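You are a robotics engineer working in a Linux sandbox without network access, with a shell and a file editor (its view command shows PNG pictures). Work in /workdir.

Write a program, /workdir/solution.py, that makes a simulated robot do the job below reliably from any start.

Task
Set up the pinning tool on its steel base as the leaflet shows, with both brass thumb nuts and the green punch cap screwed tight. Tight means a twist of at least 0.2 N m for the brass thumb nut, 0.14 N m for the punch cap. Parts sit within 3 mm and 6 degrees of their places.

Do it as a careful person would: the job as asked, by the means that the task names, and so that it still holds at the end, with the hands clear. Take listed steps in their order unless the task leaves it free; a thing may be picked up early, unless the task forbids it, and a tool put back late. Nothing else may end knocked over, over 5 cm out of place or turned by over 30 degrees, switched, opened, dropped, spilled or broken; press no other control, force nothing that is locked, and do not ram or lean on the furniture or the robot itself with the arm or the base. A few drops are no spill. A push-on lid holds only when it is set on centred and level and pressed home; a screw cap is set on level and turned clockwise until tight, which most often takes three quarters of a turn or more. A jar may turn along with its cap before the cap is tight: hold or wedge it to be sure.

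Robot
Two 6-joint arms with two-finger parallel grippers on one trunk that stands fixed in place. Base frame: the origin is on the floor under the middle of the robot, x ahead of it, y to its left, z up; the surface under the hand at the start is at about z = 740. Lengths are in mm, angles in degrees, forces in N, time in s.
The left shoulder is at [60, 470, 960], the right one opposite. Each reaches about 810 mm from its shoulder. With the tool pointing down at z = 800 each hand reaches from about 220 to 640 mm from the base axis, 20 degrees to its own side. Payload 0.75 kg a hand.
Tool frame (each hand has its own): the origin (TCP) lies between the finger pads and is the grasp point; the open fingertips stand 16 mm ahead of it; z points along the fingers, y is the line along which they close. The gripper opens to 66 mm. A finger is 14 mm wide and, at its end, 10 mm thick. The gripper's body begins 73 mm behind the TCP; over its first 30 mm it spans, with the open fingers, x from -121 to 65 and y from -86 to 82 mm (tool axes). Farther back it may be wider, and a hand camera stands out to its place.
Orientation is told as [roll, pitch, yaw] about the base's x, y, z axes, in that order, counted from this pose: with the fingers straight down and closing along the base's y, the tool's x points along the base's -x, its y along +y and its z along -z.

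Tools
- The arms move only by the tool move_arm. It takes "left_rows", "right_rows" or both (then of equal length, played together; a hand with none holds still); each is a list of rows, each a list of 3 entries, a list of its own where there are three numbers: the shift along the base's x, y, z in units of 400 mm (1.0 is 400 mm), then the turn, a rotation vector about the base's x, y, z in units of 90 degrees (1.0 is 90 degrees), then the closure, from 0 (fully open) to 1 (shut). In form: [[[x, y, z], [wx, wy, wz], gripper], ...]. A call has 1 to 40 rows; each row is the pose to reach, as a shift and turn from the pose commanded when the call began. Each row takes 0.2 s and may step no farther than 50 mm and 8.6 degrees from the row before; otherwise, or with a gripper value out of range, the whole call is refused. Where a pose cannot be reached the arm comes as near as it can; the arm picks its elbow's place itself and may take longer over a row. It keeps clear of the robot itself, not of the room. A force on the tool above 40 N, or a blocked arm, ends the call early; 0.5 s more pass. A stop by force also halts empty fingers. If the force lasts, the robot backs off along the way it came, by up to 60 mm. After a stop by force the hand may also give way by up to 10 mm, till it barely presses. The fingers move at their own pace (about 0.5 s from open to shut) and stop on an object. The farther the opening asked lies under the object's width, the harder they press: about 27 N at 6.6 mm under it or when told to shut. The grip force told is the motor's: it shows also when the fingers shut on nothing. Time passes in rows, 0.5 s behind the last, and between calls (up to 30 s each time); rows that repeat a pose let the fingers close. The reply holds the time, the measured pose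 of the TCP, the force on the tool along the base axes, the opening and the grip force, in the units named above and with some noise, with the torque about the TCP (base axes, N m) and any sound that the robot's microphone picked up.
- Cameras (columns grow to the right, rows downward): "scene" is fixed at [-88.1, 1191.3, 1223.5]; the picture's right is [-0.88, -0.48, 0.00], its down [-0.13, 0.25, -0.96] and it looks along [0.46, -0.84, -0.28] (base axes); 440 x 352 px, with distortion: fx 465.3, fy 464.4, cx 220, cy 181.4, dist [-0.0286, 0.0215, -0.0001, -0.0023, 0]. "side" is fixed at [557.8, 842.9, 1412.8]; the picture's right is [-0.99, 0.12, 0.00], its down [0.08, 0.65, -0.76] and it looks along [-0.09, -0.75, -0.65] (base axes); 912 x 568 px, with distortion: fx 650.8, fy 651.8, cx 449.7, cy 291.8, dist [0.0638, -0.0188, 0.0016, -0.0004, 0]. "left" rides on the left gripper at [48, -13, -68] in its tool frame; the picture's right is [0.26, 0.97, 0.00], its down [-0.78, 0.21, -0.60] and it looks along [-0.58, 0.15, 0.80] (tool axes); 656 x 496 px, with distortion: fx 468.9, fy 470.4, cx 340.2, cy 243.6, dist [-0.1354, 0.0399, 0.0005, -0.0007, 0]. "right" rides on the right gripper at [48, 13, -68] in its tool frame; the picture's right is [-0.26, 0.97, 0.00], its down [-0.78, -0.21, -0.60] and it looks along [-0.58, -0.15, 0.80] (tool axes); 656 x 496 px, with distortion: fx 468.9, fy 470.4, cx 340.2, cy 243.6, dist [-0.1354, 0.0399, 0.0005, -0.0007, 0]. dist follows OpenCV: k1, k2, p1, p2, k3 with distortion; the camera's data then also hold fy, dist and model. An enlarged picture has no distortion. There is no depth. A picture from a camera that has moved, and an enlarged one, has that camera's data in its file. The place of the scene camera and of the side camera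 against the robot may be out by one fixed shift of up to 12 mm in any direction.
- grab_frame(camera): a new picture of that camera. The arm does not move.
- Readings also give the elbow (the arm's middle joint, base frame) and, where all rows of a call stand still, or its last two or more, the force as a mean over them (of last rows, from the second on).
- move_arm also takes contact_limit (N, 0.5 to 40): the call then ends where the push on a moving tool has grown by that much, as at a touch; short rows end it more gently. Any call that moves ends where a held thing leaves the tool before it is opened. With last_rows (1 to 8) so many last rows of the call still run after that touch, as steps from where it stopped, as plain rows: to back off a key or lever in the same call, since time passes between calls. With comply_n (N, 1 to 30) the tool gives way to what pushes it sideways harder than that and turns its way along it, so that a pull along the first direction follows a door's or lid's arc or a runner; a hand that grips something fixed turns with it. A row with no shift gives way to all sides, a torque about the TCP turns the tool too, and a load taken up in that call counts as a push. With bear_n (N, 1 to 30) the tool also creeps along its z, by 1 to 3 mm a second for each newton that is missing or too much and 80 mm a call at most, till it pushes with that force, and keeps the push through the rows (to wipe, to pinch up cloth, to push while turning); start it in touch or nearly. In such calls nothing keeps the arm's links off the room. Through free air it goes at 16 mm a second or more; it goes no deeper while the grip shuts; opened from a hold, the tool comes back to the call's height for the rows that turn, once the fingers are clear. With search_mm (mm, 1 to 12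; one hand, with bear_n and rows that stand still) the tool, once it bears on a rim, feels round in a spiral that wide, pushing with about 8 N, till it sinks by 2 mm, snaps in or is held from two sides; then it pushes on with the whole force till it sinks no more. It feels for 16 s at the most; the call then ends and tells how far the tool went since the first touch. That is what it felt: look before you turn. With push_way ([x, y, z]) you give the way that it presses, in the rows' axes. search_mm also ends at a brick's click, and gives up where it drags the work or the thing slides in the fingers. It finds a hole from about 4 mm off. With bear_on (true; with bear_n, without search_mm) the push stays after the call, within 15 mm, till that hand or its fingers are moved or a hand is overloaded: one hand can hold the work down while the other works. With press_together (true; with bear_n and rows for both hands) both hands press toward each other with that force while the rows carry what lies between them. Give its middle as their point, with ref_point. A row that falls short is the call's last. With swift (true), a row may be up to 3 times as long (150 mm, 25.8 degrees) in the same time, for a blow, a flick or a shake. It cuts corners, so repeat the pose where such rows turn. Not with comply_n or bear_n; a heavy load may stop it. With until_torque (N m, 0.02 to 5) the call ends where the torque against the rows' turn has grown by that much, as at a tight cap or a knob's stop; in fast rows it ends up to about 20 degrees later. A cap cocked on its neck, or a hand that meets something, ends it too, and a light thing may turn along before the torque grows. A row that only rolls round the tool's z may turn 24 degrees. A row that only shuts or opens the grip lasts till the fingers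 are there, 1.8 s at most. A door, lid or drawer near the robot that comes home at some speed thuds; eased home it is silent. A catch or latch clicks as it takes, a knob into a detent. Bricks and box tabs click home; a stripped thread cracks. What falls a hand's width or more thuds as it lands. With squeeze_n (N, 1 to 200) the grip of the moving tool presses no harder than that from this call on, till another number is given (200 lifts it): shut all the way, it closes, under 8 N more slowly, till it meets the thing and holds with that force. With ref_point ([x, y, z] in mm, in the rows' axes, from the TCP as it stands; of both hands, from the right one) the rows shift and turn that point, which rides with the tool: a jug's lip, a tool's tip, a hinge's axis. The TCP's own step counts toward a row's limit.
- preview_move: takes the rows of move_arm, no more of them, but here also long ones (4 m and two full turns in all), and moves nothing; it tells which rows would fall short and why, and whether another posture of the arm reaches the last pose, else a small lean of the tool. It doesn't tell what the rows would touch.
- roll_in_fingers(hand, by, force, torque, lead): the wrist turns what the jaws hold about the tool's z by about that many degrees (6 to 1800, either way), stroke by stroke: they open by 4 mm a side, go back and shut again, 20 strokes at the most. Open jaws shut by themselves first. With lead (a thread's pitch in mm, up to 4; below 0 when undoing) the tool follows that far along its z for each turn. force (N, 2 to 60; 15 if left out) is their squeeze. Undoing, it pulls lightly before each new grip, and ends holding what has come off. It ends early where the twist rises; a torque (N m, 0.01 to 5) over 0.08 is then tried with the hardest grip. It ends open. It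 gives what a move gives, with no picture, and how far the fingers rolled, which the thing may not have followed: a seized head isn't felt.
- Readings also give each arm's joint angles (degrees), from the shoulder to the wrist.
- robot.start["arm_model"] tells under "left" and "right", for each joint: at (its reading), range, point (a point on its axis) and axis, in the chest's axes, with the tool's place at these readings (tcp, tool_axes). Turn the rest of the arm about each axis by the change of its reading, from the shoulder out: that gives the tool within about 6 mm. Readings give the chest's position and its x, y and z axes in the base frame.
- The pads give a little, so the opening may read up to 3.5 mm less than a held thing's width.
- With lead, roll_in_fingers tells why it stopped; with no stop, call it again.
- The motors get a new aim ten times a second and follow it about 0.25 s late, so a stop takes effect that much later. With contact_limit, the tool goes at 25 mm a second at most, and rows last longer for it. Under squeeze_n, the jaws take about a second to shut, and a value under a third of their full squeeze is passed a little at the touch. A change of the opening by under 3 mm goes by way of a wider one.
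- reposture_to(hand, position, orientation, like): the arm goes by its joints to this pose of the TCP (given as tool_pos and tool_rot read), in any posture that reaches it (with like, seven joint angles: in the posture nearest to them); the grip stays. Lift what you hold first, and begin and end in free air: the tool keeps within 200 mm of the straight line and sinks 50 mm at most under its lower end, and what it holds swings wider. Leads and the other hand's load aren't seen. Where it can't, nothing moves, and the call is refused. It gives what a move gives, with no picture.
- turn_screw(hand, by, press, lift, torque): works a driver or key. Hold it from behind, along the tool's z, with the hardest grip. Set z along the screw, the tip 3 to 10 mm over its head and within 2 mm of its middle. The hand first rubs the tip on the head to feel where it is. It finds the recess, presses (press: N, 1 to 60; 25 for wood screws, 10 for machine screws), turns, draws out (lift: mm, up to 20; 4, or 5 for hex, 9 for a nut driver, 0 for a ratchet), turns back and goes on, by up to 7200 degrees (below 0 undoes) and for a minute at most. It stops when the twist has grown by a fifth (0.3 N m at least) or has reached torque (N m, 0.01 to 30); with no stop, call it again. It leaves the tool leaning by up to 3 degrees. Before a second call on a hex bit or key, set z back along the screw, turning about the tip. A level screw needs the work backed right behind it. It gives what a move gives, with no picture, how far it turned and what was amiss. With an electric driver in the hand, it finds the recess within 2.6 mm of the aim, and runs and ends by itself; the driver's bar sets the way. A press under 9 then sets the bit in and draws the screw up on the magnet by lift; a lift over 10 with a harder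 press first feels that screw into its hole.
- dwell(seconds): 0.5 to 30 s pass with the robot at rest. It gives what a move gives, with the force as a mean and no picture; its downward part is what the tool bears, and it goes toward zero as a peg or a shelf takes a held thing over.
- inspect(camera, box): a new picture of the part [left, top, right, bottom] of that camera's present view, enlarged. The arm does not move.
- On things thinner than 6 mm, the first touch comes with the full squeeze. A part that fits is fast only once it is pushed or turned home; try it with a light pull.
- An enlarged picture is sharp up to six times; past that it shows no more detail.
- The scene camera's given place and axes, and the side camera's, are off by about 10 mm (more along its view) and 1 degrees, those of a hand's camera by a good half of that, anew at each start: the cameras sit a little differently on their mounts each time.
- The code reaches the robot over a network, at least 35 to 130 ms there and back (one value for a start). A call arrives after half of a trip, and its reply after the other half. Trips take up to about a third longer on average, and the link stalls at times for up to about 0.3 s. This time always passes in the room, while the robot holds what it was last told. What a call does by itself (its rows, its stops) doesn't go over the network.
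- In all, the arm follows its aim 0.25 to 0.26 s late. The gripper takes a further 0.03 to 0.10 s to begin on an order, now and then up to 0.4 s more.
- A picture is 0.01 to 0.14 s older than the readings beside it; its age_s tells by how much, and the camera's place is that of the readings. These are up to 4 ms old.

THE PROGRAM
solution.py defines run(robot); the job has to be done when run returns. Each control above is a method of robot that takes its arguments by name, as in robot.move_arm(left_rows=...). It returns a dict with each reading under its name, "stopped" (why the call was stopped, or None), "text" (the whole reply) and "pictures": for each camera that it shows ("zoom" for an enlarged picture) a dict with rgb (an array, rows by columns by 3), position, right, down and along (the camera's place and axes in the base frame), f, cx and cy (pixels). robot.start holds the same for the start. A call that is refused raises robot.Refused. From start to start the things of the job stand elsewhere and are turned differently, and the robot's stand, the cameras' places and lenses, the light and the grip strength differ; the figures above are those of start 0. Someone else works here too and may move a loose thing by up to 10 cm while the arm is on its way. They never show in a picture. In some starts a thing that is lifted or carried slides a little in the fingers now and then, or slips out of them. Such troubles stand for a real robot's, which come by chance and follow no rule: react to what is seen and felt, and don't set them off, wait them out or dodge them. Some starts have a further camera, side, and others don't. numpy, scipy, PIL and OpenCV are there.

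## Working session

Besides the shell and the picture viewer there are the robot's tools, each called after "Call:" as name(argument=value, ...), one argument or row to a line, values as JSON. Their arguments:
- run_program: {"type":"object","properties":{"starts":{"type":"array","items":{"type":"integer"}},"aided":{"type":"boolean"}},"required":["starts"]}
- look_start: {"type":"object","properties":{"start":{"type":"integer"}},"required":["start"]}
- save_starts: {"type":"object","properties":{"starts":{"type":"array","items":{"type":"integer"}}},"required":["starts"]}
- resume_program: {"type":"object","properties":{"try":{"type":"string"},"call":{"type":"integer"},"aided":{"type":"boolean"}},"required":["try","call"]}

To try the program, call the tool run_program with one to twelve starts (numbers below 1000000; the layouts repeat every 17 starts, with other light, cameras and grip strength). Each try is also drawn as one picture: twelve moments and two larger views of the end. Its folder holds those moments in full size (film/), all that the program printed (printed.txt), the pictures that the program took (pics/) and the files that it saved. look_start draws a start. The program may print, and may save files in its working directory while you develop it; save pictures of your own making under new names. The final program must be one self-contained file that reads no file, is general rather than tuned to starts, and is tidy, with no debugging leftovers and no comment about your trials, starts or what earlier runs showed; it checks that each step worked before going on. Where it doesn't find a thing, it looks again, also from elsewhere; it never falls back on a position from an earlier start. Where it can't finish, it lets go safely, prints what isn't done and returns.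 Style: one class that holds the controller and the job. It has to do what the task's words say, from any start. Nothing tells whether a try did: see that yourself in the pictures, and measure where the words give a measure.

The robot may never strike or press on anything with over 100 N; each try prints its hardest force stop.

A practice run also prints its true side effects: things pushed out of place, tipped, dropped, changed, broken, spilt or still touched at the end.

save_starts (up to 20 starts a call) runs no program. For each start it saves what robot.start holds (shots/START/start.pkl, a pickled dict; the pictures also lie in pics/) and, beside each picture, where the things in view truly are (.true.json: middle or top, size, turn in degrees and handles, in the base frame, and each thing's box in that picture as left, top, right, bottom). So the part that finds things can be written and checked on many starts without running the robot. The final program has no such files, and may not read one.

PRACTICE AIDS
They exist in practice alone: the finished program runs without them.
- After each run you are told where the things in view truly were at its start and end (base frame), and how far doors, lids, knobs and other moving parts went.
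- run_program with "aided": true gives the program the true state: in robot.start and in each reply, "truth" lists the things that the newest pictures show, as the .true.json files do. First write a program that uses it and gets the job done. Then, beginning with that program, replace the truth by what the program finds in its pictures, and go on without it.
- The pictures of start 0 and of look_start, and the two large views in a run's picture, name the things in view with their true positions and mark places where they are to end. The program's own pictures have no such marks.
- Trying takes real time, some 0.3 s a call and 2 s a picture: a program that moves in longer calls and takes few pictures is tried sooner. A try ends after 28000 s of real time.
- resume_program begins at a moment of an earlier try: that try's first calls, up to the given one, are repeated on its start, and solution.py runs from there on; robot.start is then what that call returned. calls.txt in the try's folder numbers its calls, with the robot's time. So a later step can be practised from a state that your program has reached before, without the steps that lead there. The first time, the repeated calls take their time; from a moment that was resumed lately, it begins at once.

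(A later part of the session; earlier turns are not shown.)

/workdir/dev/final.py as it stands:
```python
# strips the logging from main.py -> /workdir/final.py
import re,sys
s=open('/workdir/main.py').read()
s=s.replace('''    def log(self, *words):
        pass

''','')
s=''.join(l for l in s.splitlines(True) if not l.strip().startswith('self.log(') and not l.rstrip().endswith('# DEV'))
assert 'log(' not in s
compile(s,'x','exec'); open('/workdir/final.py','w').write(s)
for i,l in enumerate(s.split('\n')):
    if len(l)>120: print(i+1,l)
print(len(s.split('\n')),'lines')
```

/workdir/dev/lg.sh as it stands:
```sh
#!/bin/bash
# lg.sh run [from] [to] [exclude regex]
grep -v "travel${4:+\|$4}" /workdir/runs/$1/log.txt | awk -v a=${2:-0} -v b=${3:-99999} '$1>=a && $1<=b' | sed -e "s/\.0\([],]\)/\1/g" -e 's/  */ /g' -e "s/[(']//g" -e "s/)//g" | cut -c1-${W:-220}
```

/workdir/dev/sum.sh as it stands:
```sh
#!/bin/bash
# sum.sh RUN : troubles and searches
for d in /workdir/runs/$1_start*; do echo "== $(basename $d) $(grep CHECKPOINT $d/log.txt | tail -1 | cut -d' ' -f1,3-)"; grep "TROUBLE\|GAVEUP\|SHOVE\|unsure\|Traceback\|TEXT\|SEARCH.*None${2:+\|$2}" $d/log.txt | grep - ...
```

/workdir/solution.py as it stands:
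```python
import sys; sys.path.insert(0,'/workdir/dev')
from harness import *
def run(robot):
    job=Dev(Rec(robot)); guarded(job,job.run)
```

Call:
run_program(
  starts=[118,119,120,121,122,123,124,125,126,127,128,129],
  aided=true,
)

```text
start 118: the program ran to its end; ended at 1429 s after 676 calls; force stops 0; side effects: none; picture: runs/034_start118/film.png
truly, at the start (base frame, mm): tool base middle [379.0, 28.0, 768.0], turned -83.0 degrees; nest block middle [329.0, -197.0, 746.0], turned 84.0 degrees; anvil bush middle [526.0, 444.0, 752.0], turned 58.0 degrees; strap clamp middle [476.0, 161.0, 744.0], turned -110.0 degrees; guide pillar middle [526.0, 368.0, 788.0], turned -90.0 degrees; die spring middle [389.0, 175.0, 760.0], turned -35.0 degrees; strap clamp middle [397.0, -127.0, 744.0], turned -119.0 degrees; guide pillar middle [526.0, 252.0, 788.0], turned -90.0 degrees; die spring middle [547.0, 116.0, 760.0], turned 18.0 degrees; top bar middle [280.0, 37.0, 752.0], turned 95.0 degrees; punch middle [557.0, 179.0, 746.0], turned -16.0 degrees; brass thumb nut middle [441.0, 397.0, 747.0], turned -49.0 degrees; brass thumb nut middle [491.0, 47.0, 747.0], turned 20.0 degrees; punch cap middle [324.0, 320.0, 757.0], turned 142.0 degrees; yellow plug middle [305.0, -309.0, 746.0], turned 0.0 degrees; blue plug middle [340.0, -321.0, 746.0], turned 0.0 degrees
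truly, at the end (base frame, mm): tool base middle [377.0, 29.0, 768.0], turned -84.0 degrees; nest block middle [374.0, 28.0, 766.0], turned -84.0 degrees; anvil bush middle [391.0, 30.0, 772.0], turned 34.0 degrees; strap clamp middle [349.0, 81.0, 776.0], turned -83.0 degrees; guide pillar middle [406.0, -37.0, 788.0], turned -139.0 degrees; die spring middle [391.0, 98.0, 780.0], turned -90.0 degrees; strap clamp middle [362.0, -29.0, 776.0], turned -83.0 degrees; guide pillar middle [391.0, 98.0, 788.0], turned -72.0 degrees; die spring middle [406.0, -37.0, 780.0], turned 43.0 degrees; top bar middle [398.0, 31.0, 812.0], turned -85.0 degrees; punch middle [391.0, 30.0, 812.0], turned -54.0 degrees; brass thumb nut middle [349.0, 82.0, 788.0], turned -154.0 degrees; brass thumb nut middle [362.0, -30.0, 788.0], turned -83.0 degrees; punch cap middle [391.0, 30.0, 832.0], turned 116.0 degrees; jack board middle [235.0, 735.0, 748.0], turned -98.0 degrees; red plug middle [375.0, -333.0, 746.0], turned 0.0 degrees

start 119: the program ran to its end; ended at 1490 s after 693 calls; force stops 0; side effects: none; picture: runs/034_start119/film.png
truly, at the start (base frame, mm): tool base middle [476.0, 100.0, 768.0], turned -90.0 degrees; nest block middle [460.0, -108.0, 746.0], turned -151.0 degrees; anvil bush middle [400.0, 46.0, 752.0], turned 151.0 degrees; strap clamp middle [554.0, -101.0, 744.0], turned 108.0 degrees; guide pillar middle [626.0, 368.0, 788.0], turned -90.0 degrees; die spring middle [725.0, 444.0, 760.0], turned 57.0 degrees; strap clamp middle [393.0, -20.0, 744.0], turned -4.0 degrees; guide pillar middle [626.0, 252.0, 788.0], turned -90.0 degrees; die spring middle [449.0, 222.0, 760.0], turned 41.0 degrees; top bar middle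 [628.0, -72.0, 752.0], turned -92.0 degrees; punch middle [608.0, 67.0, 746.0], turned 46.0 degrees; brass thumb nut middle [718.0, 356.0, 747.0], turned -101.0 degrees; brass thumb nut middle [398.0, 235.0, 747.0], turned 66.0 degrees; punch cap middle [456.0, 315.0, 757.0], turned 75.0 degrees; jack board middle [335.0, 735.0, 748.0], turned -98.0 degrees; brown mailer right inner wall middle [355.0, 856.0, 741.0], turned to 0.0 degrees (shut 90.0, open 0.0)
truly, at the end (base frame, mm): tool base middle [473.0, 101.0, 768.0], turned -90.0 degrees; nest block middle [470.0, 102.0, 766.0], turned -90.0 degrees; anvil bush middle [487.0, 102.0, 772.0], turned 90.0 degrees; strap clamp middle [451.0, 46.0, 776.0], turned 91.0 degrees; guide pillar middle [497.0, 170.0, 788.0], turned -79.0 degrees; die spring middle [494.0, 33.0, 780.0], turned 45.0 degrees; strap clamp middle [452.0, 158.0, 776.0], turned -91.0 degrees; guide pillar middle [494.0, 34.0, 788.0], turned -102.0 degrees; die spring middle [496.0, 170.0, 780.0], turned 162.0 degrees; top bar middle [495.0, 102.0, 812.0], turned -92.0 degrees; punch middle [487.0, 103.0, 812.0], turned -65.0 degrees; brass thumb nut middle [451.0, 46.0, 788.0], turned 163.0 degrees; brass thumb nut middle [452.0, 158.0, 788.0], turned -73.0 degrees; punch cap middle [487.0, 102.0, 832.0], turned 64.0 degrees; jack board middle [335.0, 735.0, 748.0], turned -98.0 degrees; yellow plug middle [405.0, -309.0, 746.0], turned 0.0 degrees
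truly, parts that move: brown mailer right inner wall turns from 90 (shut) to 0 (open) degrees: 0 at the start, 0 to 0 on the way, 0 at the end

start 120: the program ran to its end; ended at 1507 s after 743 calls; force stops 0; side effects: none; picture: runs/034_start120/film.png
truly, at the start (base frame, mm): tool base middle [455.0, 145.0, 768.0], turned -62.0 degrees; nest block middle [423.0, -67.0, 746.0], turned 103.0 degrees; anvil bush middle [615.0, 342.0, 752.0], turned -175.0 degrees; strap clamp middle [317.0, 182.0, 744.0], turned 86.0 degrees; guide pillar middle [576.0, 418.0, 788.0], turned -90.0 degrees; die spring middle [590.0, 233.0, 760.0], turned -83.0 degrees; strap clamp middle [450.0, -186.0, 744.0], turned -51.0 degrees; guide pillar middle [576.0, 302.0, 788.0], turned -90.0 degrees; die spring middle [479.0, 421.0, 760.0], turned -175.0 degrees; top bar middle [568.0, -119.0, 752.0], turned -90.0 degrees; punch middle [466.0, 296.0, 746.0], turned -58.0 degrees; brass thumb nut middle [386.0, 368.0, 747.0], turned -149.0 degrees; brass thumb nut middle [496.0, -24.0, 747.0], turned -168.0 degrees; punch cap middle [320.0, 386.0, 757.0], turned -96.0 degrees; yellow plug middle [355.0, -259.0, 746.0], turned 0.0 degrees; blue plug middle [390.0, -271.0, 746.0], turned 0.0 degrees
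truly, at the end (base frame, mm): tool base middle [450.0, 150.0, 768.0], turned -64.0 degrees; nest block middle [447.0, 149.0, 766.0], turned -64.0 degrees; anvil bush middle [462.0, 156.0, 772.0], turned 165.0 degrees; strap clamp middle [406.0, 190.0, 776.0], turned 115.0 degrees; guide pillar middle [441.0, 221.0, 788.0], turned -53.0 degrees; die spring middle [498.0, 98.0, 780.0], turned -84.0 degrees; strap clamp middle [455.0, 90.0, 776.0], turned 116.0 degrees; guide pillar middle [498.0, 98.0, 788.0], turned -98.0 degrees; die spring middle [441.0, 221.0, 780.0], turned -135.0 degrees; top bar middle [470.0, 159.0, 812.0], turned -66.0 degrees; punch middle [462.0, 156.0, 812.0], turned 161.0 degrees; brass thumb nut middle [406.0, 191.0, 788.0], turned 144.0 degrees; brass thumb nut middle [455.0, 90.0, 788.0], turned 166.0 degrees; punch cap middle [463.0, 156.0, 832.0], turned -113.0 degrees; jack board middle [285.0, 785.0, 748.0], turned -98.0 degrees; blue plug middle [390.0, -271.0, 746.0], turned 0.0 degrees

start 121: the program ran to its end; ended at 1447 s after 684 calls; force stops 0; side effects: none; picture: runs/034_start121/film.png
truly, at the start (base frame, mm): tool base middle [426.0, 0.0, 768.0], turned -90.0 degrees; nest block middle [355.0, -211.0, 746.0], turned 99.0 degrees; anvil bush middle [342.0, -13.0, 752.0], turned -1.0 degrees; strap clamp middle [371.0, -322.0, 744.0], turned 94.0 degrees; guide pillar middle [576.0, 268.0, 788.0], turned -90.0 degrees; die spring middle [350.0, 269.0, 760.0], turned 87.0 degrees; strap clamp middle [486.0, -341.0, 744.0], turned 81.0 degrees; guide pillar middle [576.0, 152.0, 788.0], turned -90.0 degrees; die spring middle [506.0, 200.0, 760.0], turned 165.0 degrees; top bar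 middle [495.0, -200.0, 752.0], turned 94.0 degrees; punch middle [329.0, 88.0, 746.0], turned -71.0 degrees; brass thumb nut middle [596.0, 48.0, 747.0], turned -119.0 degrees; brass thumb nut middle [397.0, 264.0, 747.0], turned 164.0 degrees; punch cap middle [522.0, -44.0, 757.0], turned 44.0 degrees; yellow plug middle [355.0, -409.0, 746.0], turned 0.0 degrees; blue plug middle [390.0, -421.0, 746.0], turned 0.0 degrees
truly, at the end (base frame, mm): tool base middle [424.0, 0.0, 768.0], turned -91.0 degrees; nest block middle [421.0, 0.0, 766.0], turned -91.0 degrees; anvil bush middle [438.0, 0.0, 772.0], turned -16.0 degrees; strap clamp middle [401.0, -55.0, 776.0], turned 89.0 degrees; guide pillar middle [448.0, 68.0, 788.0], turned -80.0 degrees; die spring middle [448.0, 68.0, 780.0], turned 147.0 degrees; strap clamp middle [403.0, 56.0, 776.0], turned 89.0 degrees; guide pillar middle [445.0, -68.0, 788.0], turned -103.0 degrees; die spring middle [444.0, -68.0, 780.0], turned 150.0 degrees; top bar middle [447.0, 1.0, 812.0], turned -92.0 degrees; punch middle [439.0, 1.0, 812.0], turned -23.0 degrees; brass thumb nut middle [401.0, -55.0, 788.0], turned -141.0 degrees; brass thumb nut middle [403.0, 57.0, 788.0], turned 81.0 degrees; punch cap middle [439.0, 1.0, 832.0], turned 57.0 degrees; jack board middle [285.0, 635.0, 748.0], turned -98.0 degrees; yellow plug middle [355.0, -409.0, 746.0], turned 0.0 degrees
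truly, parts that move: brown mailer right inner wall turns from 90 (shut) to 0 (open) degrees: 0 at the start, 0 to 0 on the way, 0 at the end

start 122: the program ran to its end; ended at 1418 s after 681 calls; force stops 0; side effects: none; picture: runs/034_start122/film.png
truly, at the start (base frame, mm): tool base middle [412.0, 84.0, 768.0], turned 176.0 degrees; nest block middle [313.0, -189.0, 746.0], turned 111.0 degrees; anvil bush middle [438.0, 431.0, 752.0], turned -71.0 degrees; strap clamp middle [282.0, -7.0, 744.0], turned -93.0 degrees; guide pillar middle [476.0, 368.0, 788.0], turned -90.0 degrees; die spring middle [411.0, 279.0, 760.0], turned -170.0 degrees; strap clamp middle [434.0, -81.0, 744.0], turned -135.0 degrees; guide pillar middle [476.0, 252.0, 788.0], turned -90.0 degrees; die spring middle [276.0, 128.0, 760.0], turned -156.0 degrees; top bar middle [467.0, -193.0, 752.0], turned 16.0 degrees; punch middle [319.0, 357.0, 746.0], turned -1.0 degrees; brass thumb nut middle [282.0, 267.0, 747.0], turned -79.0 degrees; brass thumb nut middle [339.0, 208.0, 747.0], turned -178.0 degrees; punch cap middle [631.0, 401.0, 757.0], turned 64.0 degrees; white plug middle [362.0, -309.0, 746.0], turned -180.0 degrees; yellow plug middle [255.0, -309.0, 746.0], turned 0.0 degrees
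truly, at the end (base frame, mm): tool base middle [409.0, 88.0, 768.0], turned 177.0 degrees; nest block middle [409.0, 91.0, 766.0], turned 177.0 degrees; anvil bush middle [409.0, 74.0, 772.0], turned -104.0 degrees; strap clamp middle [466.0, 107.0, 776.0], turned 176.0 degrees; guide pillar middle [476.0, 61.0, 788.0], turned -133.0 degrees; die spring middle [476.0, 61.0, 780.0], turned 159.0 degrees; strap clamp middle [355.0, 113.0, 776.0], turned 177.0 degrees; guide pillar middle [340.0, 71.0, 788.0], turned -173.0 degrees; die spring middle [340.0, 71.0, 780.0], turned 111.0 degrees; top bar middle [408.0, 66.0, 812.0], turned 175.0 degrees; punch middle [409.0, 74.0, 812.0], turned -44.0 degrees; brass thumb nut middle [354.0, 113.0, 788.0], turned -87.0 degrees; brass thumb nut middle [466.0, 107.0, 788.0], turned -171.0 degrees; punch cap middle [409.0, 74.0, 832.0], turned -90.0 degrees; red plug middle [325.0, -333.0, 746.0], turned 0.0 degrees; blue plug middle [290.0, -321.0, 746.0], turned 0.0 degrees

start 123: the program ran to its end; ended at 1408 s after 668 calls; force stops 0; side effects: none; picture: runs/034_start123/film.png
truly, at the start (base frame, mm): tool base middle [361.0, 10.0, 768.0], turned 170.0 degrees; nest block middle [333.0, -172.0, 746.0], turned -60.0 degrees; anvil bush middle [346.0, 326.0, 752.0], turned -137.0 degrees; strap clamp middle [611.0, -182.0, 744.0], turned -71.0 degrees; guide pillar middle [526.0, 368.0, 788.0], turned -90.0 degrees; die spring middle [562.0, 258.0, 760.0], turned 161.0 degrees; strap clamp middle [508.0, -118.0, 744.0], turned -12.0 degrees; guide pillar middle [526.0, 252.0, 788.0], turned -90.0 degrees; die spring middle [411.0, 427.0, 760.0], turned -89.0 degrees; top bar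 middle [515.0, 59.0, 752.0], turned -74.0 degrees; punch middle [397.0, 175.0, 746.0], turned 29.0 degrees; brass thumb nut middle [508.0, 177.0, 747.0], turned 0.0 degrees; brass thumb nut middle [293.0, 196.0, 747.0], turned 36.0 degrees; punch cap middle [713.0, 358.0, 757.0], turned -77.0 degrees; yellow plug middle [305.0, -309.0, 746.0], turned 0.0 degrees; blue plug middle [340.0, -321.0, 746.0], turned 0.0 degrees
truly, at the end (base frame, mm): tool base middle [360.0, 13.0, 768.0], turned 170.0 degrees; nest block middle [360.0, 16.0, 766.0], turned 169.0 degrees; anvil bush middle [357.0, -1.0, 772.0], turned -163.0 degrees; strap clamp middle [309.0, 45.0, 776.0], turned -9.0 degrees; guide pillar middle [422.0, -21.0, 788.0], turned -140.0 degrees; die spring middle [288.0, 4.0, 780.0], turned 75.0 degrees; strap clamp middle [419.0, 25.0, 776.0], turned -10.0 degrees; guide pillar middle [288.0, 4.0, 788.0], turned 159.0 degrees; die spring middle [422.0, -21.0, 780.0], turned -143.0 degrees; top bar middle [355.0, -8.0, 812.0], turned 169.0 degrees; punch middle [357.0, 0.0, 812.0], turned 109.0 degrees; brass thumb nut middle [309.0, 44.0, 788.0], turned 45.0 degrees; brass thumb nut middle [419.0, 24.0, 788.0], turned 8.0 degrees; punch cap middle [356.0, 0.0, 832.0], turned -102.0 degrees; red plug middle [375.0, -333.0, 746.0], turned 0.0 degrees; blue plug middle [340.0, -321.0, 746.0], turned 0.0 degrees

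start 124: the program ran to its end; ended at 1346 s after 646 calls; force stops 0; side effects: none; picture: runs/034_start124/film.png
truly, at the start (base frame, mm): tool base middle [427.0, 35.0, 768.0], turned -101.0 degrees; nest block middle [565.0, 26.0, 746.0], turned -144.0 degrees; anvil bush middle [483.0, 354.0, 752.0], turned 57.0 degrees; strap clamp middle [473.0, -107.0, 744.0], turned -38.0 degrees; guide pillar middle [576.0, 418.0, 788.0], turned -90.0 degrees; die spring middle [509.0, 239.0, 760.0], turned 73.0 degrees; strap clamp middle [330.0, 145.0, 744.0], turned 95.0 degrees; guide pillar middle [576.0, 302.0, 788.0], turned -90.0 degrees; die spring middle [443.0, 496.0, 760.0], turned 116.0 degrees; top bar middle [621.0, -167.0, 752.0], turned -158.0 degrees; punch middle [376.0, 212.0, 746.0], turned 160.0 degrees; brass thumb nut middle [331.0, 299.0, 747.0], turned 120.0 degrees; brass thumb nut middle [433.0, 236.0, 747.0], turned -5.0 degrees; punch cap middle [388.0, 354.0, 757.0], turned -176.0 degrees; yellow plug middle [355.0, -259.0, 746.0], turned 0.0 degrees; blue plug middle [390.0, -271.0, 746.0], turned 0.0 degrees
truly, at the end (base frame, mm): tool base middle [424.0, 35.0, 768.0], turned -102.0 degrees; nest block middle [421.0, 36.0, 766.0], turned -101.0 degrees; anvil bush middle [438.0, 32.0, 772.0], turned 31.0 degrees; strap clamp middle [392.0, -15.0, 776.0], turned 79.0 degrees; guide pillar middle [460.0, 97.0, 788.0], turned -91.0 degrees; die spring middle [461.0, 97.0, 780.0], turned 92.0 degrees; strap clamp middle [414.0, 94.0, 776.0], turned 78.0 degrees; guide pillar middle [432.0, -36.0, 788.0], turned -112.0 degrees; die spring middle [432.0, -36.0, 780.0], turned 16.0 degrees; top bar middle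 [446.0, 30.0, 812.0], turned -103.0 degrees; punch middle [438.0, 32.0, 812.0], turned 110.0 degrees; brass thumb nut middle [392.0, -15.0, 788.0], turned -13.0 degrees; brass thumb nut middle [414.0, 94.0, 788.0], turned -95.0 degrees; punch cap middle [438.0, 32.0, 832.0], turned -173.0 degrees; jack board middle [285.0, 785.0, 748.0], turned -98.0 degrees; blue plug middle [390.0, -271.0, 746.0], turned 0.0 degrees

start 125: the program ran to its end; ended at 1383 s after 683 calls; force stops 0; side effects: none; picture: runs/034_start125/film.png
truly, at the start (base frame, mm): tool base middle [383.0, 181.0, 768.0], turned -92.0 degrees; nest block middle [415.0, 9.0, 746.0], turned 71.0 degrees; anvil bush middle [266.0, 223.0, 752.0], turned 118.0 degrees; strap clamp middle [526.0, -175.0, 744.0], turned -92.0 degrees; guide pillar middle [526.0, 418.0, 788.0], turned -90.0 degrees; die spring middle [344.0, 333.0, 760.0], turned -2.0 degrees; strap clamp middle [338.0, 36.0, 744.0], turned 92.0 degrees; guide pillar middle [526.0, 302.0, 788.0], turned -90.0 degrees; die spring middle [536.0, 486.0, 760.0], turned -131.0 degrees; top bar middle [515.0, -5.0, 752.0], turned 102.0 degrees; punch middle [314.0, 412.0, 746.0], turned 145.0 degrees; brass thumb nut middle [428.0, 463.0, 747.0], turned 132.0 degrees; brass thumb nut middle [399.0, 342.0, 747.0], turned 145.0 degrees; punch cap middle [460.0, 347.0, 757.0], turned 21.0 degrees; leaflet middle [683.0, 157.0, 873.0], turned -93.0 degrees; yellow plug middle [305.0, -259.0, 746.0], turned 0.0 degrees
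truly, at the end (base frame, mm): tool base middle [380.0, 184.0, 768.0], turned -93.0 degrees; nest block middle [377.0, 184.0, 766.0], turned -94.0 degrees; anvil bush middle [394.0, 183.0, 772.0], turned 114.0 degrees; strap clamp middle [355.0, 130.0, 776.0], turned -93.0 degrees; guide pillar middle [407.0, 251.0, 788.0], turned -80.0 degrees; die spring middle [407.0, 251.0, 780.0], turned 71.0 degrees; strap clamp middle [361.0, 241.0, 776.0], turned 86.0 degrees; guide pillar middle [397.0, 116.0, 788.0], turned -94.0 degrees; die spring middle [397.0, 115.0, 780.0], turned 138.0 degrees; top bar middle [402.0, 184.0, 812.0], turned -95.0 degrees; punch middle [394.0, 185.0, 812.0], turned -80.0 degrees; brass thumb nut middle [361.0, 242.0, 788.0], turned 34.0 degrees; brass thumb nut middle [355.0, 130.0, 788.0], turned -44.0 degrees; punch cap middle [394.0, 184.0, 832.0], turned -1.0 degrees; jack board middle [235.0, 785.0, 748.0], turned -98.0 degrees; red plug middle [375.0, -283.0, 746.0], turned 0.0 degrees

start 126: the program ran to its end; ended at 1760 s after 950 calls; force stops 0; side effects: none; picture: runs/034_start126/film.png
truly, at the start (base frame, mm): tool base middle [511.0, 83.0, 768.0], turned -92.0 degrees; nest block middle [518.0, -252.0, 746.0], turned -45.0 degrees; anvil bush middle [420.0, 181.0, 752.0], turned 127.0 degrees; strap clamp middle [396.0, -73.0, 744.0], turned -39.0 degrees; guide pillar middle [626.0, 318.0, 788.0], turned -90.0 degrees; die spring middle [540.0, 290.0, 760.0], turned -101.0 degrees; strap clamp middle [421.0, -201.0, 744.0], turned -77.0 degrees; guide pillar middle [626.0, 202.0, 788.0], turned -90.0 degrees; die spring middle [548.0, 218.0, 760.0], turned -143.0 degrees; top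 bar middle [551.0, -148.0, 752.0], turned 174.0 degrees; punch middle [768.0, 359.0, 746.0], turned -121.0 degrees; brass thumb nut middle [635.0, -37.0, 747.0], turned 57.0 degrees; brass thumb nut middle [493.0, 219.0, 747.0], turned 177.0 degrees; punch cap middle [610.0, 27.0, 757.0], turned 71.0 degrees; jack board middle [335.0, 685.0, 748.0], turned -98.0 degrees; brown mailer right inner wall middle [355.0, 806.0, 741.0], turned to 0.0 degrees (shut 90.0, open 0.0)
truly, at the end (base frame, mm): tool base middle [509.0, 86.0, 768.0], turned -93.0 degrees; nest block middle [506.0, 86.0, 766.0], turned -93.0 degrees; anvil bush middle [523.0, 85.0, 772.0], turned 125.0 degrees; strap clamp middle [490.0, 143.0, 776.0], turned -93.0 degrees; guide pillar middle [535.0, 152.0, 788.0], turned -89.0 degrees; die spring middle [535.0, 152.0, 780.0], turned -105.0 degrees; strap clamp middle [484.0, 31.0, 776.0], turned 87.0 degrees; guide pillar middle [526.0, 16.0, 788.0], turned -104.0 degrees; die spring middle [527.0, 16.0, 780.0], turned -144.0 degrees; top bar middle [531.0, 84.0, 812.0], turned -94.0 degrees; punch middle [523.0, 85.0, 812.0], turned 94.0 degrees; brass thumb nut middle [484.0, 31.0, 788.0], turned 48.0 degrees; brass thumb nut middle [489.0, 143.0, 788.0], turned -161.0 degrees; punch cap middle [523.0, 85.0, 832.0], turned 98.0 degrees; jack board middle [335.0, 685.0, 748.0], turned -98.0 degrees; yellow plug middle [405.0, -359.0, 746.0], turned 0.0 degrees
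truly, parts that move: brown mailer right inner wall turns from 90 (shut) to 0 (open) degrees: 0 at the start, 0 to 0 on the way, 0 at the end

start 127: the program ran to its end; ended at 1441 s after 712 calls; force stops 0; side effects: none; picture: runs/034_start127/film.png
truly, at the start (base frame, mm): tool base middle [386.0, 78.0, 768.0], turned -18.0 degrees; nest block middle [339.0, -87.0, 746.0], turned 57.0 degrees; anvil bush middle [379.0, 206.0, 752.0], turned 51.0 degrees; strap clamp middle [526.0, 61.0, 744.0], turned -180.0 degrees; guide pillar middle [526.0, 368.0, 788.0], turned -90.0 degrees; die spring middle [410.0, 345.0, 760.0], turned -32.0 degrees; strap clamp middle [380.0, -189.0, 744.0], turned -124.0 degrees; guide pillar middle [526.0, 252.0, 788.0], turned -90.0 degrees; die spring middle [463.0, 336.0, 760.0], turned 147.0 degrees; top bar middle [496.0, -184.0, 752.0], turned -108.0 degrees; punch middle [337.0, 337.0, 746.0], turned -82.0 degrees; brass thumb nut middle [307.0, 195.0, 747.0], turned -157.0 degrees; brass thumb nut middle [438.0, 226.0, 747.0], turned -74.0 degrees; punch cap middle [378.0, 268.0, 757.0], turned 179.0 degrees; yellow plug middle [305.0, -309.0, 746.0], turned 0.0 degrees; blue plug middle [340.0, -321.0, 746.0], turned 0.0 degrees
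truly, at the end (base frame, mm): tool base middle [384.0, 82.0, 768.0], turned -19.0 degrees; nest block middle [383.0, 79.0, 766.0], turned -19.0 degrees; anvil bush middle [389.0, 95.0, 772.0], turned 46.0 degrees; strap clamp middle [324.0, 80.0, 776.0], turned 162.0 degrees; guide pillar middle [455.0, 79.0, 788.0], turned 171.0 degrees; die spring middle [328.0, 126.0, 780.0], turned -82.0 degrees; strap clamp middle [430.0, 43.0, 776.0], turned -19.0 degrees; guide pillar middle [327.0, 126.0, 788.0], turned -162.0 degrees; die spring middle [455.0, 79.0, 780.0], turned 171.0 degrees; top bar middle [391.0, 103.0, 812.0], turned -21.0 degrees; punch middle [388.0, 95.0, 812.0], turned -60.0 degrees; brass thumb nut middle [324.0, 79.0, 788.0], turned -169.0 degrees; brass thumb nut middle [430.0, 42.0, 788.0], turned -99.0 degrees; punch cap middle [388.0, 95.0, 832.0], turned 160.0 degrees; red plug middle [375.0, -333.0, 746.0], turned 0.0 degrees; blue plug middle [340.0, -321.0, 746.0], turned 0.0 degrees

start 128: the program ran to its end; ended at 1549 s after 738 calls; force stops 0; side effects: none; picture: runs/034_start128/film.png
truly, at the start (base frame, mm): tool base middle [450.0, 126.0, 768.0], turned -86.0 degrees; nest block middle [398.0, -57.0, 746.0], turned 90.0 degrees; anvil bush middle [347.0, 192.0, 752.0], turned 128.0 degrees; strap clamp middle [384.0, -242.0, 744.0], turned 8.0 degrees; guide pillar middle [576.0, 368.0, 788.0], turned -90.0 degrees; die spring middle [461.0, 296.0, 760.0], turned -178.0 degrees; strap clamp middle [362.0, 40.0, 744.0], turned -88.0 degrees; guide pillar middle [576.0, 252.0, 788.0], turned -90.0 degrees; die spring middle [417.0, 279.0, 760.0], turned 107.0 degrees; top bar middle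 [550.0, -72.0, 752.0], turned -179.0 degrees; punch middle [533.0, 429.0, 746.0], turned -92.0 degrees; brass thumb nut middle [561.0, 127.0, 747.0], turned -102.0 degrees; brass thumb nut middle [422.0, 339.0, 747.0], turned -85.0 degrees; punch cap middle [325.0, -28.0, 757.0], turned 126.0 degrees; yellow plug middle [355.0, -309.0, 746.0], turned 0.0 degrees; blue plug middle [390.0, -321.0, 746.0], turned 0.0 degrees
truly, at the end (base frame, mm): tool base middle [447.0, 130.0, 768.0], turned -87.0 degrees; nest block middle [444.0, 130.0, 766.0], turned -87.0 degrees; anvil bush middle [461.0, 131.0, 772.0], turned 132.0 degrees; strap clamp middle [429.0, 73.0, 776.0], turned -87.0 degrees; guide pillar middle [467.0, 199.0, 788.0], turned -77.0 degrees; die spring middle [472.0, 64.0, 780.0], turned -171.0 degrees; strap clamp middle [423.0, 185.0, 776.0], turned -87.0 degrees; guide pillar middle [472.0, 64.0, 788.0], turned -99.0 degrees; die spring middle [467.0, 200.0, 780.0], turned 113.0 degrees; top bar middle [470.0, 132.0, 812.0], turned -89.0 degrees; punch middle [461.0, 131.0, 812.0], turned 169.0 degrees; brass thumb nut middle [428.0, 73.0, 788.0], turned 151.0 degrees; brass thumb nut middle [422.0, 185.0, 788.0], turned -105.0 degrees; punch cap middle [462.0, 131.0, 832.0], turned 158.0 degrees; jack board middle [285.0, 735.0, 748.0], turned -98.0 degrees; yellow plug middle [355.0, -309.0, 746.0], turned 0.0 degrees

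start 129: the program ran to its end; ended at 1632 s after 813 calls; force stops 0; side effects: none; picture: runs/034_start129/film.png
truly, at the start (base frame, mm): tool base middle [367.0, 96.0, 768.0], turned -100.0 degrees; nest block middle [437.0, -180.0, 746.0], turned -75.0 degrees; anvil bush middle [515.0, 262.0, 752.0], turned 161.0 degrees; strap clamp middle [357.0, -240.0, 744.0], turned -116.0 degrees; guide pillar middle [576.0, 318.0, 788.0], turned -90.0 degrees; die spring middle [520.0, 393.0, 760.0], turned -169.0 degrees; strap clamp middle [391.0, -85.0, 744.0], turned -1.0 degrees; guide pillar middle [576.0, 202.0, 788.0], turned -90.0 degrees; die spring middle [466.0, 131.0, 760.0], turned -145.0 degrees; top bar middle [532.0, -42.0, 752.0], turned 84.0 degrees; punch middle [454.0, 273.0, 746.0], turned 90.0 degrees; brass thumb nut middle [541.0, 106.0, 747.0], turned -120.0 degrees; brass thumb nut middle [488.0, 203.0, 747.0], turned 175.0 degrees; punch cap middle [343.0, 347.0, 757.0], turned 14.0 degrees; yellow plug middle [355.0, -359.0, 746.0], turned 0.0 degrees; blue plug middle [390.0, -371.0, 746.0], turned 0.0 degrees
truly, at the end (base frame, mm): tool base middle [365.0, 99.0, 768.0], turned -101.0 degrees; nest block middle [362.0, 99.0, 766.0], turned -101.0 degrees; anvil bush middle [379.0, 96.0, 772.0], turned 121.0 degrees; strap clamp middle [355.0, 158.0, 776.0], turned 79.0 degrees; guide pillar middle [401.0, 162.0, 788.0], turned -90.0 degrees; die spring middle [373.0, 29.0, 780.0], turned 168.0 degrees; strap clamp middle [333.0, 48.0, 776.0], turned 79.0 degrees; guide pillar middle [373.0, 29.0, 788.0], turned -89.0 degrees; die spring middle [401.0, 162.0, 780.0], turned -126.0 degrees; top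 bar middle [387.0, 96.0, 812.0], turned -102.0 degrees; punch middle [379.0, 98.0, 812.0], turned -59.0 degrees; brass thumb nut middle [333.0, 48.0, 788.0], turned 178.0 degrees; brass thumb nut middle [354.0, 158.0, 788.0], turned 86.0 degrees; punch cap middle [379.0, 97.0, 832.0], turned 62.0 degrees; jack board middle [285.0, 685.0, 748.0], turned -98.0 degrees; yellow plug middle [355.0, -359.0, 746.0], turned 0.0 degrees
truly, parts that move: brown mailer right inner wall turns from 90 (shut) to 0 (open) degrees: 0 at the start, 0 to 0 on the way, 0 at the end
```

```bash
cd /workdir; cp final.py solution.py; dev/sum.sh 034; for d in runs/034_start*; do echo "$d: $(cat $d/printed.txt | tail -2)"; done | cut -c1-200
```

```text
== 034_start118 676 end t 1428.50 cpu 257.66 MB 364
== 034_start119 693 end t 1490.40 cpu 232.63 MB 295
== 034_start120 743 end t 1507.10 cpu 254.76 MB 353
123 TROUBLE the clamp 2 is not where it was 
== 034_start121 684 end t 1446.90 cpu 216.49 MB 308
== 034_start122 681 end t 1418.00 cpu 242.16 MB 345
72 TROUBLE the nest is not where it was 
== 034_start123 668 end t 1407.90 cpu 222.62 MB 349
== 034_start124 646 end t 1345.90 cpu 196.86 MB 299
== 034_start125 683 end t 1382.60 cpu 199.00 MB 302
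597 unsure punch False 0.00 0.00 0.00
== 034_start126 950 end t 1759.50 cpu 282.10 MB 296
839 TROUBLE the cap does not go in 
== 034_start127 712 end t 1440.80 cpu 206.51 MB 288
== 034_start128 738 end t 1549.00 cpu 287.53 MB 300
40 TROUBLE the nest is not where it was 
== 034_start129 813 end t 1631.70 cpu 255.82 MB 288
585 unsure punch False 0.09 0.01 0.43
718 TROUBLE the cap does not go in 
runs/034_start118: 
runs/034_start119: 
runs/034_start120: 
runs/034_start121: 
runs/034_start122: 
runs/034_start123: 
runs/034_start124: 
runs/034_start125: 
runs/034_start126: 
runs/034_start127: 
runs/034_start128: 
runs/034_start129: 
```

```bash
cd /workdir; cat dev/stat.py | head -40; cat dev/feels.py | head -30; wc -l src/*.py; grep -n "    def " src/[d-h]*.py | awk -F'def ' '{split($1,a,":"); split($2,b,"("); printf "%s:%s ", a[2], b[1]} END{print ""}'
```

```text
import sys,glob,re,collections,numpy as np
P=collections.defaultdict(list); S=collections.defaultdict(list)
for f in sorted(sum((glob.glob(f'/workdir/runs/{a}_start*/log.txt') for a in sys.argv[1:]),[])):
    last=''
    for l in open(f):
        w=l.split()
        if len(w)<2: continue
        if w[1]=='look': last=l
        if w[1]=='placed':
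            name=' '.join(w[2:-4]); m=re.search(rf"'{name}': \(?([\d.]+)",last)
            P[w[2]].append((float(m.group(1)) if m else 0,*map(float,w[-3:])))
for k,v in P.items():
    v=np.array(v); print(k,len(v),'score',np.sort(v[:,0])[:4],'aside',np.sort(v[:,1])[-3:],'above',v[:,2].min(),v[:,2].max(),'deg',np.sort(v[:,3])[-3:])
import sys,glob,collections
S=collections.defaultdict(list)
for f in sorted(sum((glob.glob(f'/workdir/runs/{a}_start*/log.txt') for a in sys.argv[1:]),[])):
    n=0; kind=None; ent={'cap':2}
    for l in open(f):
        w=l.split()
        if len(w)<2: continue
        if w[1]=='plan':
            if w[2]!=kind: n=0
            kind=w[2]
        if w[1]=='seat':
            z=float(l.split('part')[1].replace('[',' ').split()[2])
            if kind!='cap' or z>18.5: n+=1
        if w[1]=='seated': S[w[2]].append(n); n=0
for k,v in S.items(): print(k,len(v),sorted(collections.Counter(v).items()))
   152 src/a_head.py
   171 src/b_shapes.py
   217 src/c_pictures.py
   319 src/d_job.py
   329 src/e_find.py
   233 src/f_move.py
   191 src/g_plan.py
   453 src/h_work.py
  2065 total
94:__init__ 116:of 119:known 122:log 127:reset_covariance 135:derive 142:set_down 154:jog 167:tool 172:joints_for 176:place_of 179:on_tool 188:camera 194:correct 208:let_wander 220:make_view 228:take_view 233:cover 239:covered 249:expect 260:sight 271:track 294:absorb 302:calibrate_mount 4:explained 13:loose_edges 50:colour_share 55:judge 82:candidates 87:fallen_candidates 99:plausible 109:borrowed 116:gap_below 120:shown_in 127:mat_seen 138:map_clutter 149:clutter_at 153:remember 157:find_leaflet 174:find_landmark 196:missing 199:find_things 219:interpret 231:survey 262:stations 279:view_from 285:confirm 309:search 5:tool_reading 10:mirrored 15:note 21:holding_command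 25:play 47:glide 57:drive 73:learn 82:bear 87:set_fingers 95:slide 104:steer 122:point_rates 129:align 149:counting_on 157:clearance 170:route_margin 181:travel 213:park 221:reposture 230:start_arms 4:pose_costs 25:grip_poses 46:picks 67:goal_costs 71:plan_carry 83:free_spots 99:free_places 105:plan_relay 124:plan_shift 140:plan 152:plan_clearing 164:plan_early_move 178:plan_strokes 4:look 12:look_at_loose 16:room_to_slide 21:look_at_held 31:look_at_work 39:in_fingers 44:take_hold 54:close_on 67:approach 82:fetch 95:let_go 106:lower 121:hover 125:stage 141:seat_of 154:engage 172:misplacement 182:insert 207:sits 213:check_place 231:sweep 236:twist_felt 239:wring 249:reach_for_screw 258:tighten 297:check_clamp 319:recover 337:let_down 347:persist 361:check_base 377:search_lost 386:place_part 409:do_step 418:move_early 427:withdraw 433:run 
```

```bash
cd /workdir; python3 dev/stat.py 032 034; python3 dev/feels.py 032 034; W=200 dev/lg.sh 034_start126 640 950 | grep -v "^[0-9]* look" | head -120
```

```text
nest 24 score [0.85 0.85 0.86 0.86] aside [0.58 0.66 0.7 ] above -0.78 -0.3 deg [0.51 0.57 0.68]
bush 24 score [0.82 0.84 0.84 0.85] aside [0.32 0.34 0.41] above -0.51 0.55 deg [0.64 0.65 0.81]
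clamp 48 score [0.76 0.81 0.85 0.85] aside [1.1  1.13 1.71] above -1.68 0.21 deg [1.83 1.87 2.33]
nut 96 score [0.67 0.69 0.7  0.71] aside [0.39 0.49 0.55] above -0.88 7.68 deg [0.89 0.97 0.98]
pillar 48 score [0.72 0.74 0.75 0.77] aside [0.6  0.64 0.64] above -1.57 0.36 deg [0.33 0.35 0.42]
spring 48 score [0.7  0.71 0.72 0.72] aside [1.13 1.21 1.31] above -0.7 0.31 deg [1.68 2.97 3.29]
bar 24 score [0.72 0.73 0.74 0.74] aside [1.44 1.65 1.86] above -1.04 0.22 deg [0.83 0.83 0.98]
punch 24 score [0.77 0.77 0.79 0.79] aside [0.39 0.42 0.63] above -1.14 1.33 deg [1.35 1.59 4.89]
cap 48 score [0.7  0.71 0.72 0.73] aside [1.22 1.51 1.72] above 0.83 6.6 deg [1.57 1.62 1.88]
nest 24 [(1, 24)]
bush 24 [(1, 24)]
clamp 48 [(1, 47), (2, 1)]
nut 48 [(1, 47), (2, 1)]
pillar 48 [(1, 47), (2, 1)]
spring 48 [(1, 48)]
bar 24 [(1, 24)]
punch 24 [(1, 24)]
cap 24 [(1, 15), (2, 5), (5, 2), (9, 2)]
640 lower 0 1.70 [ 0.35 -0.01] [-0.9, 0.3, 2.7]
641 lower 0 1.72 [ 0.38 -0.16] [-1.3, 1.1, 3.8]
642 lower 3 1.65 [ 0.86 -0.43] [-1.6, 1.5, 8]
643 seated spring 2 [67.86 22.3 21.22]
646 placed spring 2 True 1.31 0.00 0.67
646 TRUTH [base, [509, 86, 768], -93, 0, [740, 796], spring, [534, 153, 780], -103, 0, [760, 800], spring, [529, 18, 780], -146, 0, [760, 800]]
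646 CHECKPOINT spring68 t 1248.90 cpu 204.73 MB 296
646 plan bar right 47.34 False [ 47.51 61.74 54.33 -47.75 68.19 103.33]
653 steer 3 1.28
656 steer 1 0.69
657 gripped bar 21.10 20
662 steer 1 1.80
663 steer 0 2.34
664 align 0 [-0.73 2.38] -0.96
665 align 1 [-0.17 0.87] -1.15
666 align 2 [0.05 0.03] -0.75
666 seat [536.14 85.13 797.39] part [ 0.03 -0.05 33.25 0.2 0.24 0.13]
667 lower 0 0.65 [-1.04 -0.91] [0.8, 0.5, -1.9]
668 lower 0 14.68 [0.7 1.05] [-3.4, -4.9, -2.5]
669 lower 0 2.63 [-0.32 0.96] [0.4, -0.8, -1.6]
670 lower 0 2.56 [0.56 1.04] [1.2, 1, -2.7]
671 lower 3 1.86 [-0.48 1.63] [3.1, 4.3, 0.2]
672 seated bar [-1.13 22.83 63.6 ]
675 placed bar True 0.42 0.10 0.26
675 TRUTH [base, [509, 86, 768], -93, 0, [740, 796], bar, [532, 86, 812], -92, 0, [800, 824]]
675 CHECKPOINT bar0 t 1304.60 cpu 214.89 MB 296
675 plan punch left 15.04 False [ -2. 67.34 45.67 -40.63 34.48 57.14]
680 steer 1 0.73
684 steer 2 1.20
685 gripped punch 13.50 14.80
689 steer 0 1.48
690 steer 0 1.40
691 align 0 [-0.51 0.21] 0.57
691 seat [529.32 86.37 786.85] part [ 0.34 -0.03 38.57 0.07 0.4 0.31]
692 lower 0 6.45 [ 0.26 -0.69] [1.1, -0.6, 1]
693 lower 0 1.19 [-0.53 0.05] [1.4, -0.6, 0.3]
694 lower 0 -0.04 [-0.11 0.67] [-2.8, 1.9, -0.2]
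695 lower 0 7.82 [-0.33 0.2 ] [-0.7, 0.3, 0.5]
696 lower 0 -0.26 [-0.46 0.05] [0.6, 0.6, 1.7]
697 seated punch [ 0.09 -8.04 -3.15]
700 placed punch True 0.26 0.99 1.19
700 TRUTH [base, [509, 86, 768], -93, 0, [740, 796], punch, [524, 87, 812], 99, 0, [790, 834]]
700 CHECKPOINT punch0 t 1348.40 cpu 219.18 MB 296
700 plan cap left 1.53 False [-50.07 41.65 87.51 -0.47 36.63 -2.29]
703 steer 0 1.75
706 steer 1 0.74
707 gripped cap 29.70 31.60
711 steer 0 1.31
712 steer 0 2.09
713 align 0 [0.27 1.26] 0.96
714 align 1 [ 2.19 -0.26] -0.90
715 align 2 [ 1.25 -0.81] -2.37
716 align 3 [ 0.85 -1.02] -2.48
717 align 4 [-0.56 0.36] -3.50
717 seat [529.45 86.68 811.12] part [-0.34 -0.46 20.51 -0.31 0.04 0.19]
718 lower 0 4.55 [ 0.79 -0.9 ] [-0.5, -0.6, 0.1]
719 lower 0 2.97 [ 1.4 -1.13] [-0.7, 1, 1.3]
720 lower 3 -3.06 [-0.54 0.97] [-0.2, 0.4, 0.9]
720 align 0 [ 0.54 -0.97] -3.06
721 align 1 [ 0.54 -1.07] -3.36
722 align 2 [ 0.64 -1.07] -3.36
723 align 3 [ 0.1 -0.51] -3.33
723 seat [529.45 86.68 811.12] part [ 0.5 0.19 10.67 -0.06 -0.11 0.26]
724 lower 0 6.02 [ 0.97 -0.51] [-1.8, 2, 3]
725 lower 3 6.03 [ 1.19 -0.73] [-3.1, 2, 7.6]
726 lower 6 5.73 [ 0.89 -0.79] [-4.6, 3.4, 11.7]
730 steer 1 2.34
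731 steer 0 2.03
732 align 0 [ 1.22 -2.26] -1.56
733 align 1 [-1.55 1.4 ] -1.40
734 align 2 [0.12 1.67] -1.53
735 align 3 [-0.26 -1.46] -2.23
736 align 4 [-0.06 -1.26] -2.42
736 seat [530.37 85.56 811.36] part [ 1.23 0.11 21.58 0.07 0.23 0.56]
737 lower 0 4.33 [-0.44 1.13] [-3.2, 2.1, -0.3]
738 lower 0 1.61 [ 1.17 -0.38] [1.6, -0.4, 1.1]
739 lower 0 -0.21 [-0.6 -0.34] [3.7, -2.9, -0.6]
739 align 0 [0.6 0.34] -0.21
739 seat [530.37 85.56 811.36] part [-0.39 0.65 13.79 -0.04 0.07 0.28]
740 lower 0 6.67 [-1.26 -0.48] [-0.9, 2, 2.4]
741 lower 0 6.63 [-0.19 -1.7 ] [-3.8, 3.5, 1.9]
742 lower 3 6.56 [ 0.37 -2.1 ] [0.1, 0.6, 8.9]
743 lower 6 6.46 [ 0.37 -2.1 ] [0.5, -0.2, 12]
748 steer 2 2.69
749 steer 0 2.12
750 align 0 [-0.46 -0.24] 1.77
750 seat [530.26 83.91 811.61] part [ 0.21 -0.32 25.77 -0.01 0.32 0.16]
751 lower 0 8.03 [0.26 0.04] [1.2, -0.8, 0.4]
752 lower 0 4.03 [0.22 0.04] [0.3, 0, -0.1]
753 lower 0 0.43 [0.09 0.13] [1.2, -0.2, 0.4]
753 align 0 [-0.09 -0.13] 0.43
753 seat [530.26 83.91 811.61] part [ 0.1 -0.01 14.43 -0.11 0.19 -0.05]
754 lower 0 6.15 [ 0.59 -0.34] [0.1, -0.5, 4.2]
755 lower 0 6.09 [ 1.65 -1.08] [-1.9, 0.6, 5.6]
756 lower 3 6.10 [ 1.67 -1.1 ] [-2.5, 2.7, 11.1]
757 lower 6 6.01 [ 1.7 -1.17] [-0.1, 0.8, 15.2]
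760 steer 0 1.18
761 steer 0 1.73
762 align 0 [-1.93 -1.43] -0.61
763 align 1 [ 0.32 -1.28] -1.70
764 align 2 [ 0.53 -0.13] -1.70
764 seat [531.79 86.11 811.67] part [ 0.05 0.66 22.29 0.16 -0.14 -0.2 ]
765 lower 0 4.35 [ 0.61 -1.04] [0.4, -0.5, 0.9]
766 lower 0 0.59 [-0.44 -1.66] [-2.6, 1.1, 1.5]
766 align 0 [0.44 1.66] 0.59
767 align 1 [0.01 0.94] 0.88
768 align 2 [-0.1 0.09] 0.58
768 seat [531.79 86.11 811.67] part [-0.12 -0.02 14.58 0.22 -0.41 -0.37]
769 lower 0 6.02 [1.33 0.22] [-0.1, 0.9, 0.5]
770 lower 0 6.06 [ 2.09 -0.47] [-0.9, 0.1, 4.4]
771 lower 3 6.05 [ 2.17 -0.58] [-0.7, 1.3, 8.3]
772 lower 6 5.85 [ 2.25 -0.54] [0.2, -0.8, 13]
777 steer 2 2.18
778 steer 0 1.14
779 align 0 [0.81 0.01] -0.38
780 align 1 [-1.53 -0.1 ] -0.25
781 align 2 [ 0.67 -0.35] -0.71
781 seat [528.95 86.28 811.64] part [ 0.26 0.8 23.29 0.24 -0.05 -0.28]
782 lower 0 7.63 [ 0.17 -1.15] [0.7, -0.5, 0.1]
783 lower 3 1.16 [-1.69 0.42] [0.1, -0.2, 0.4]
```

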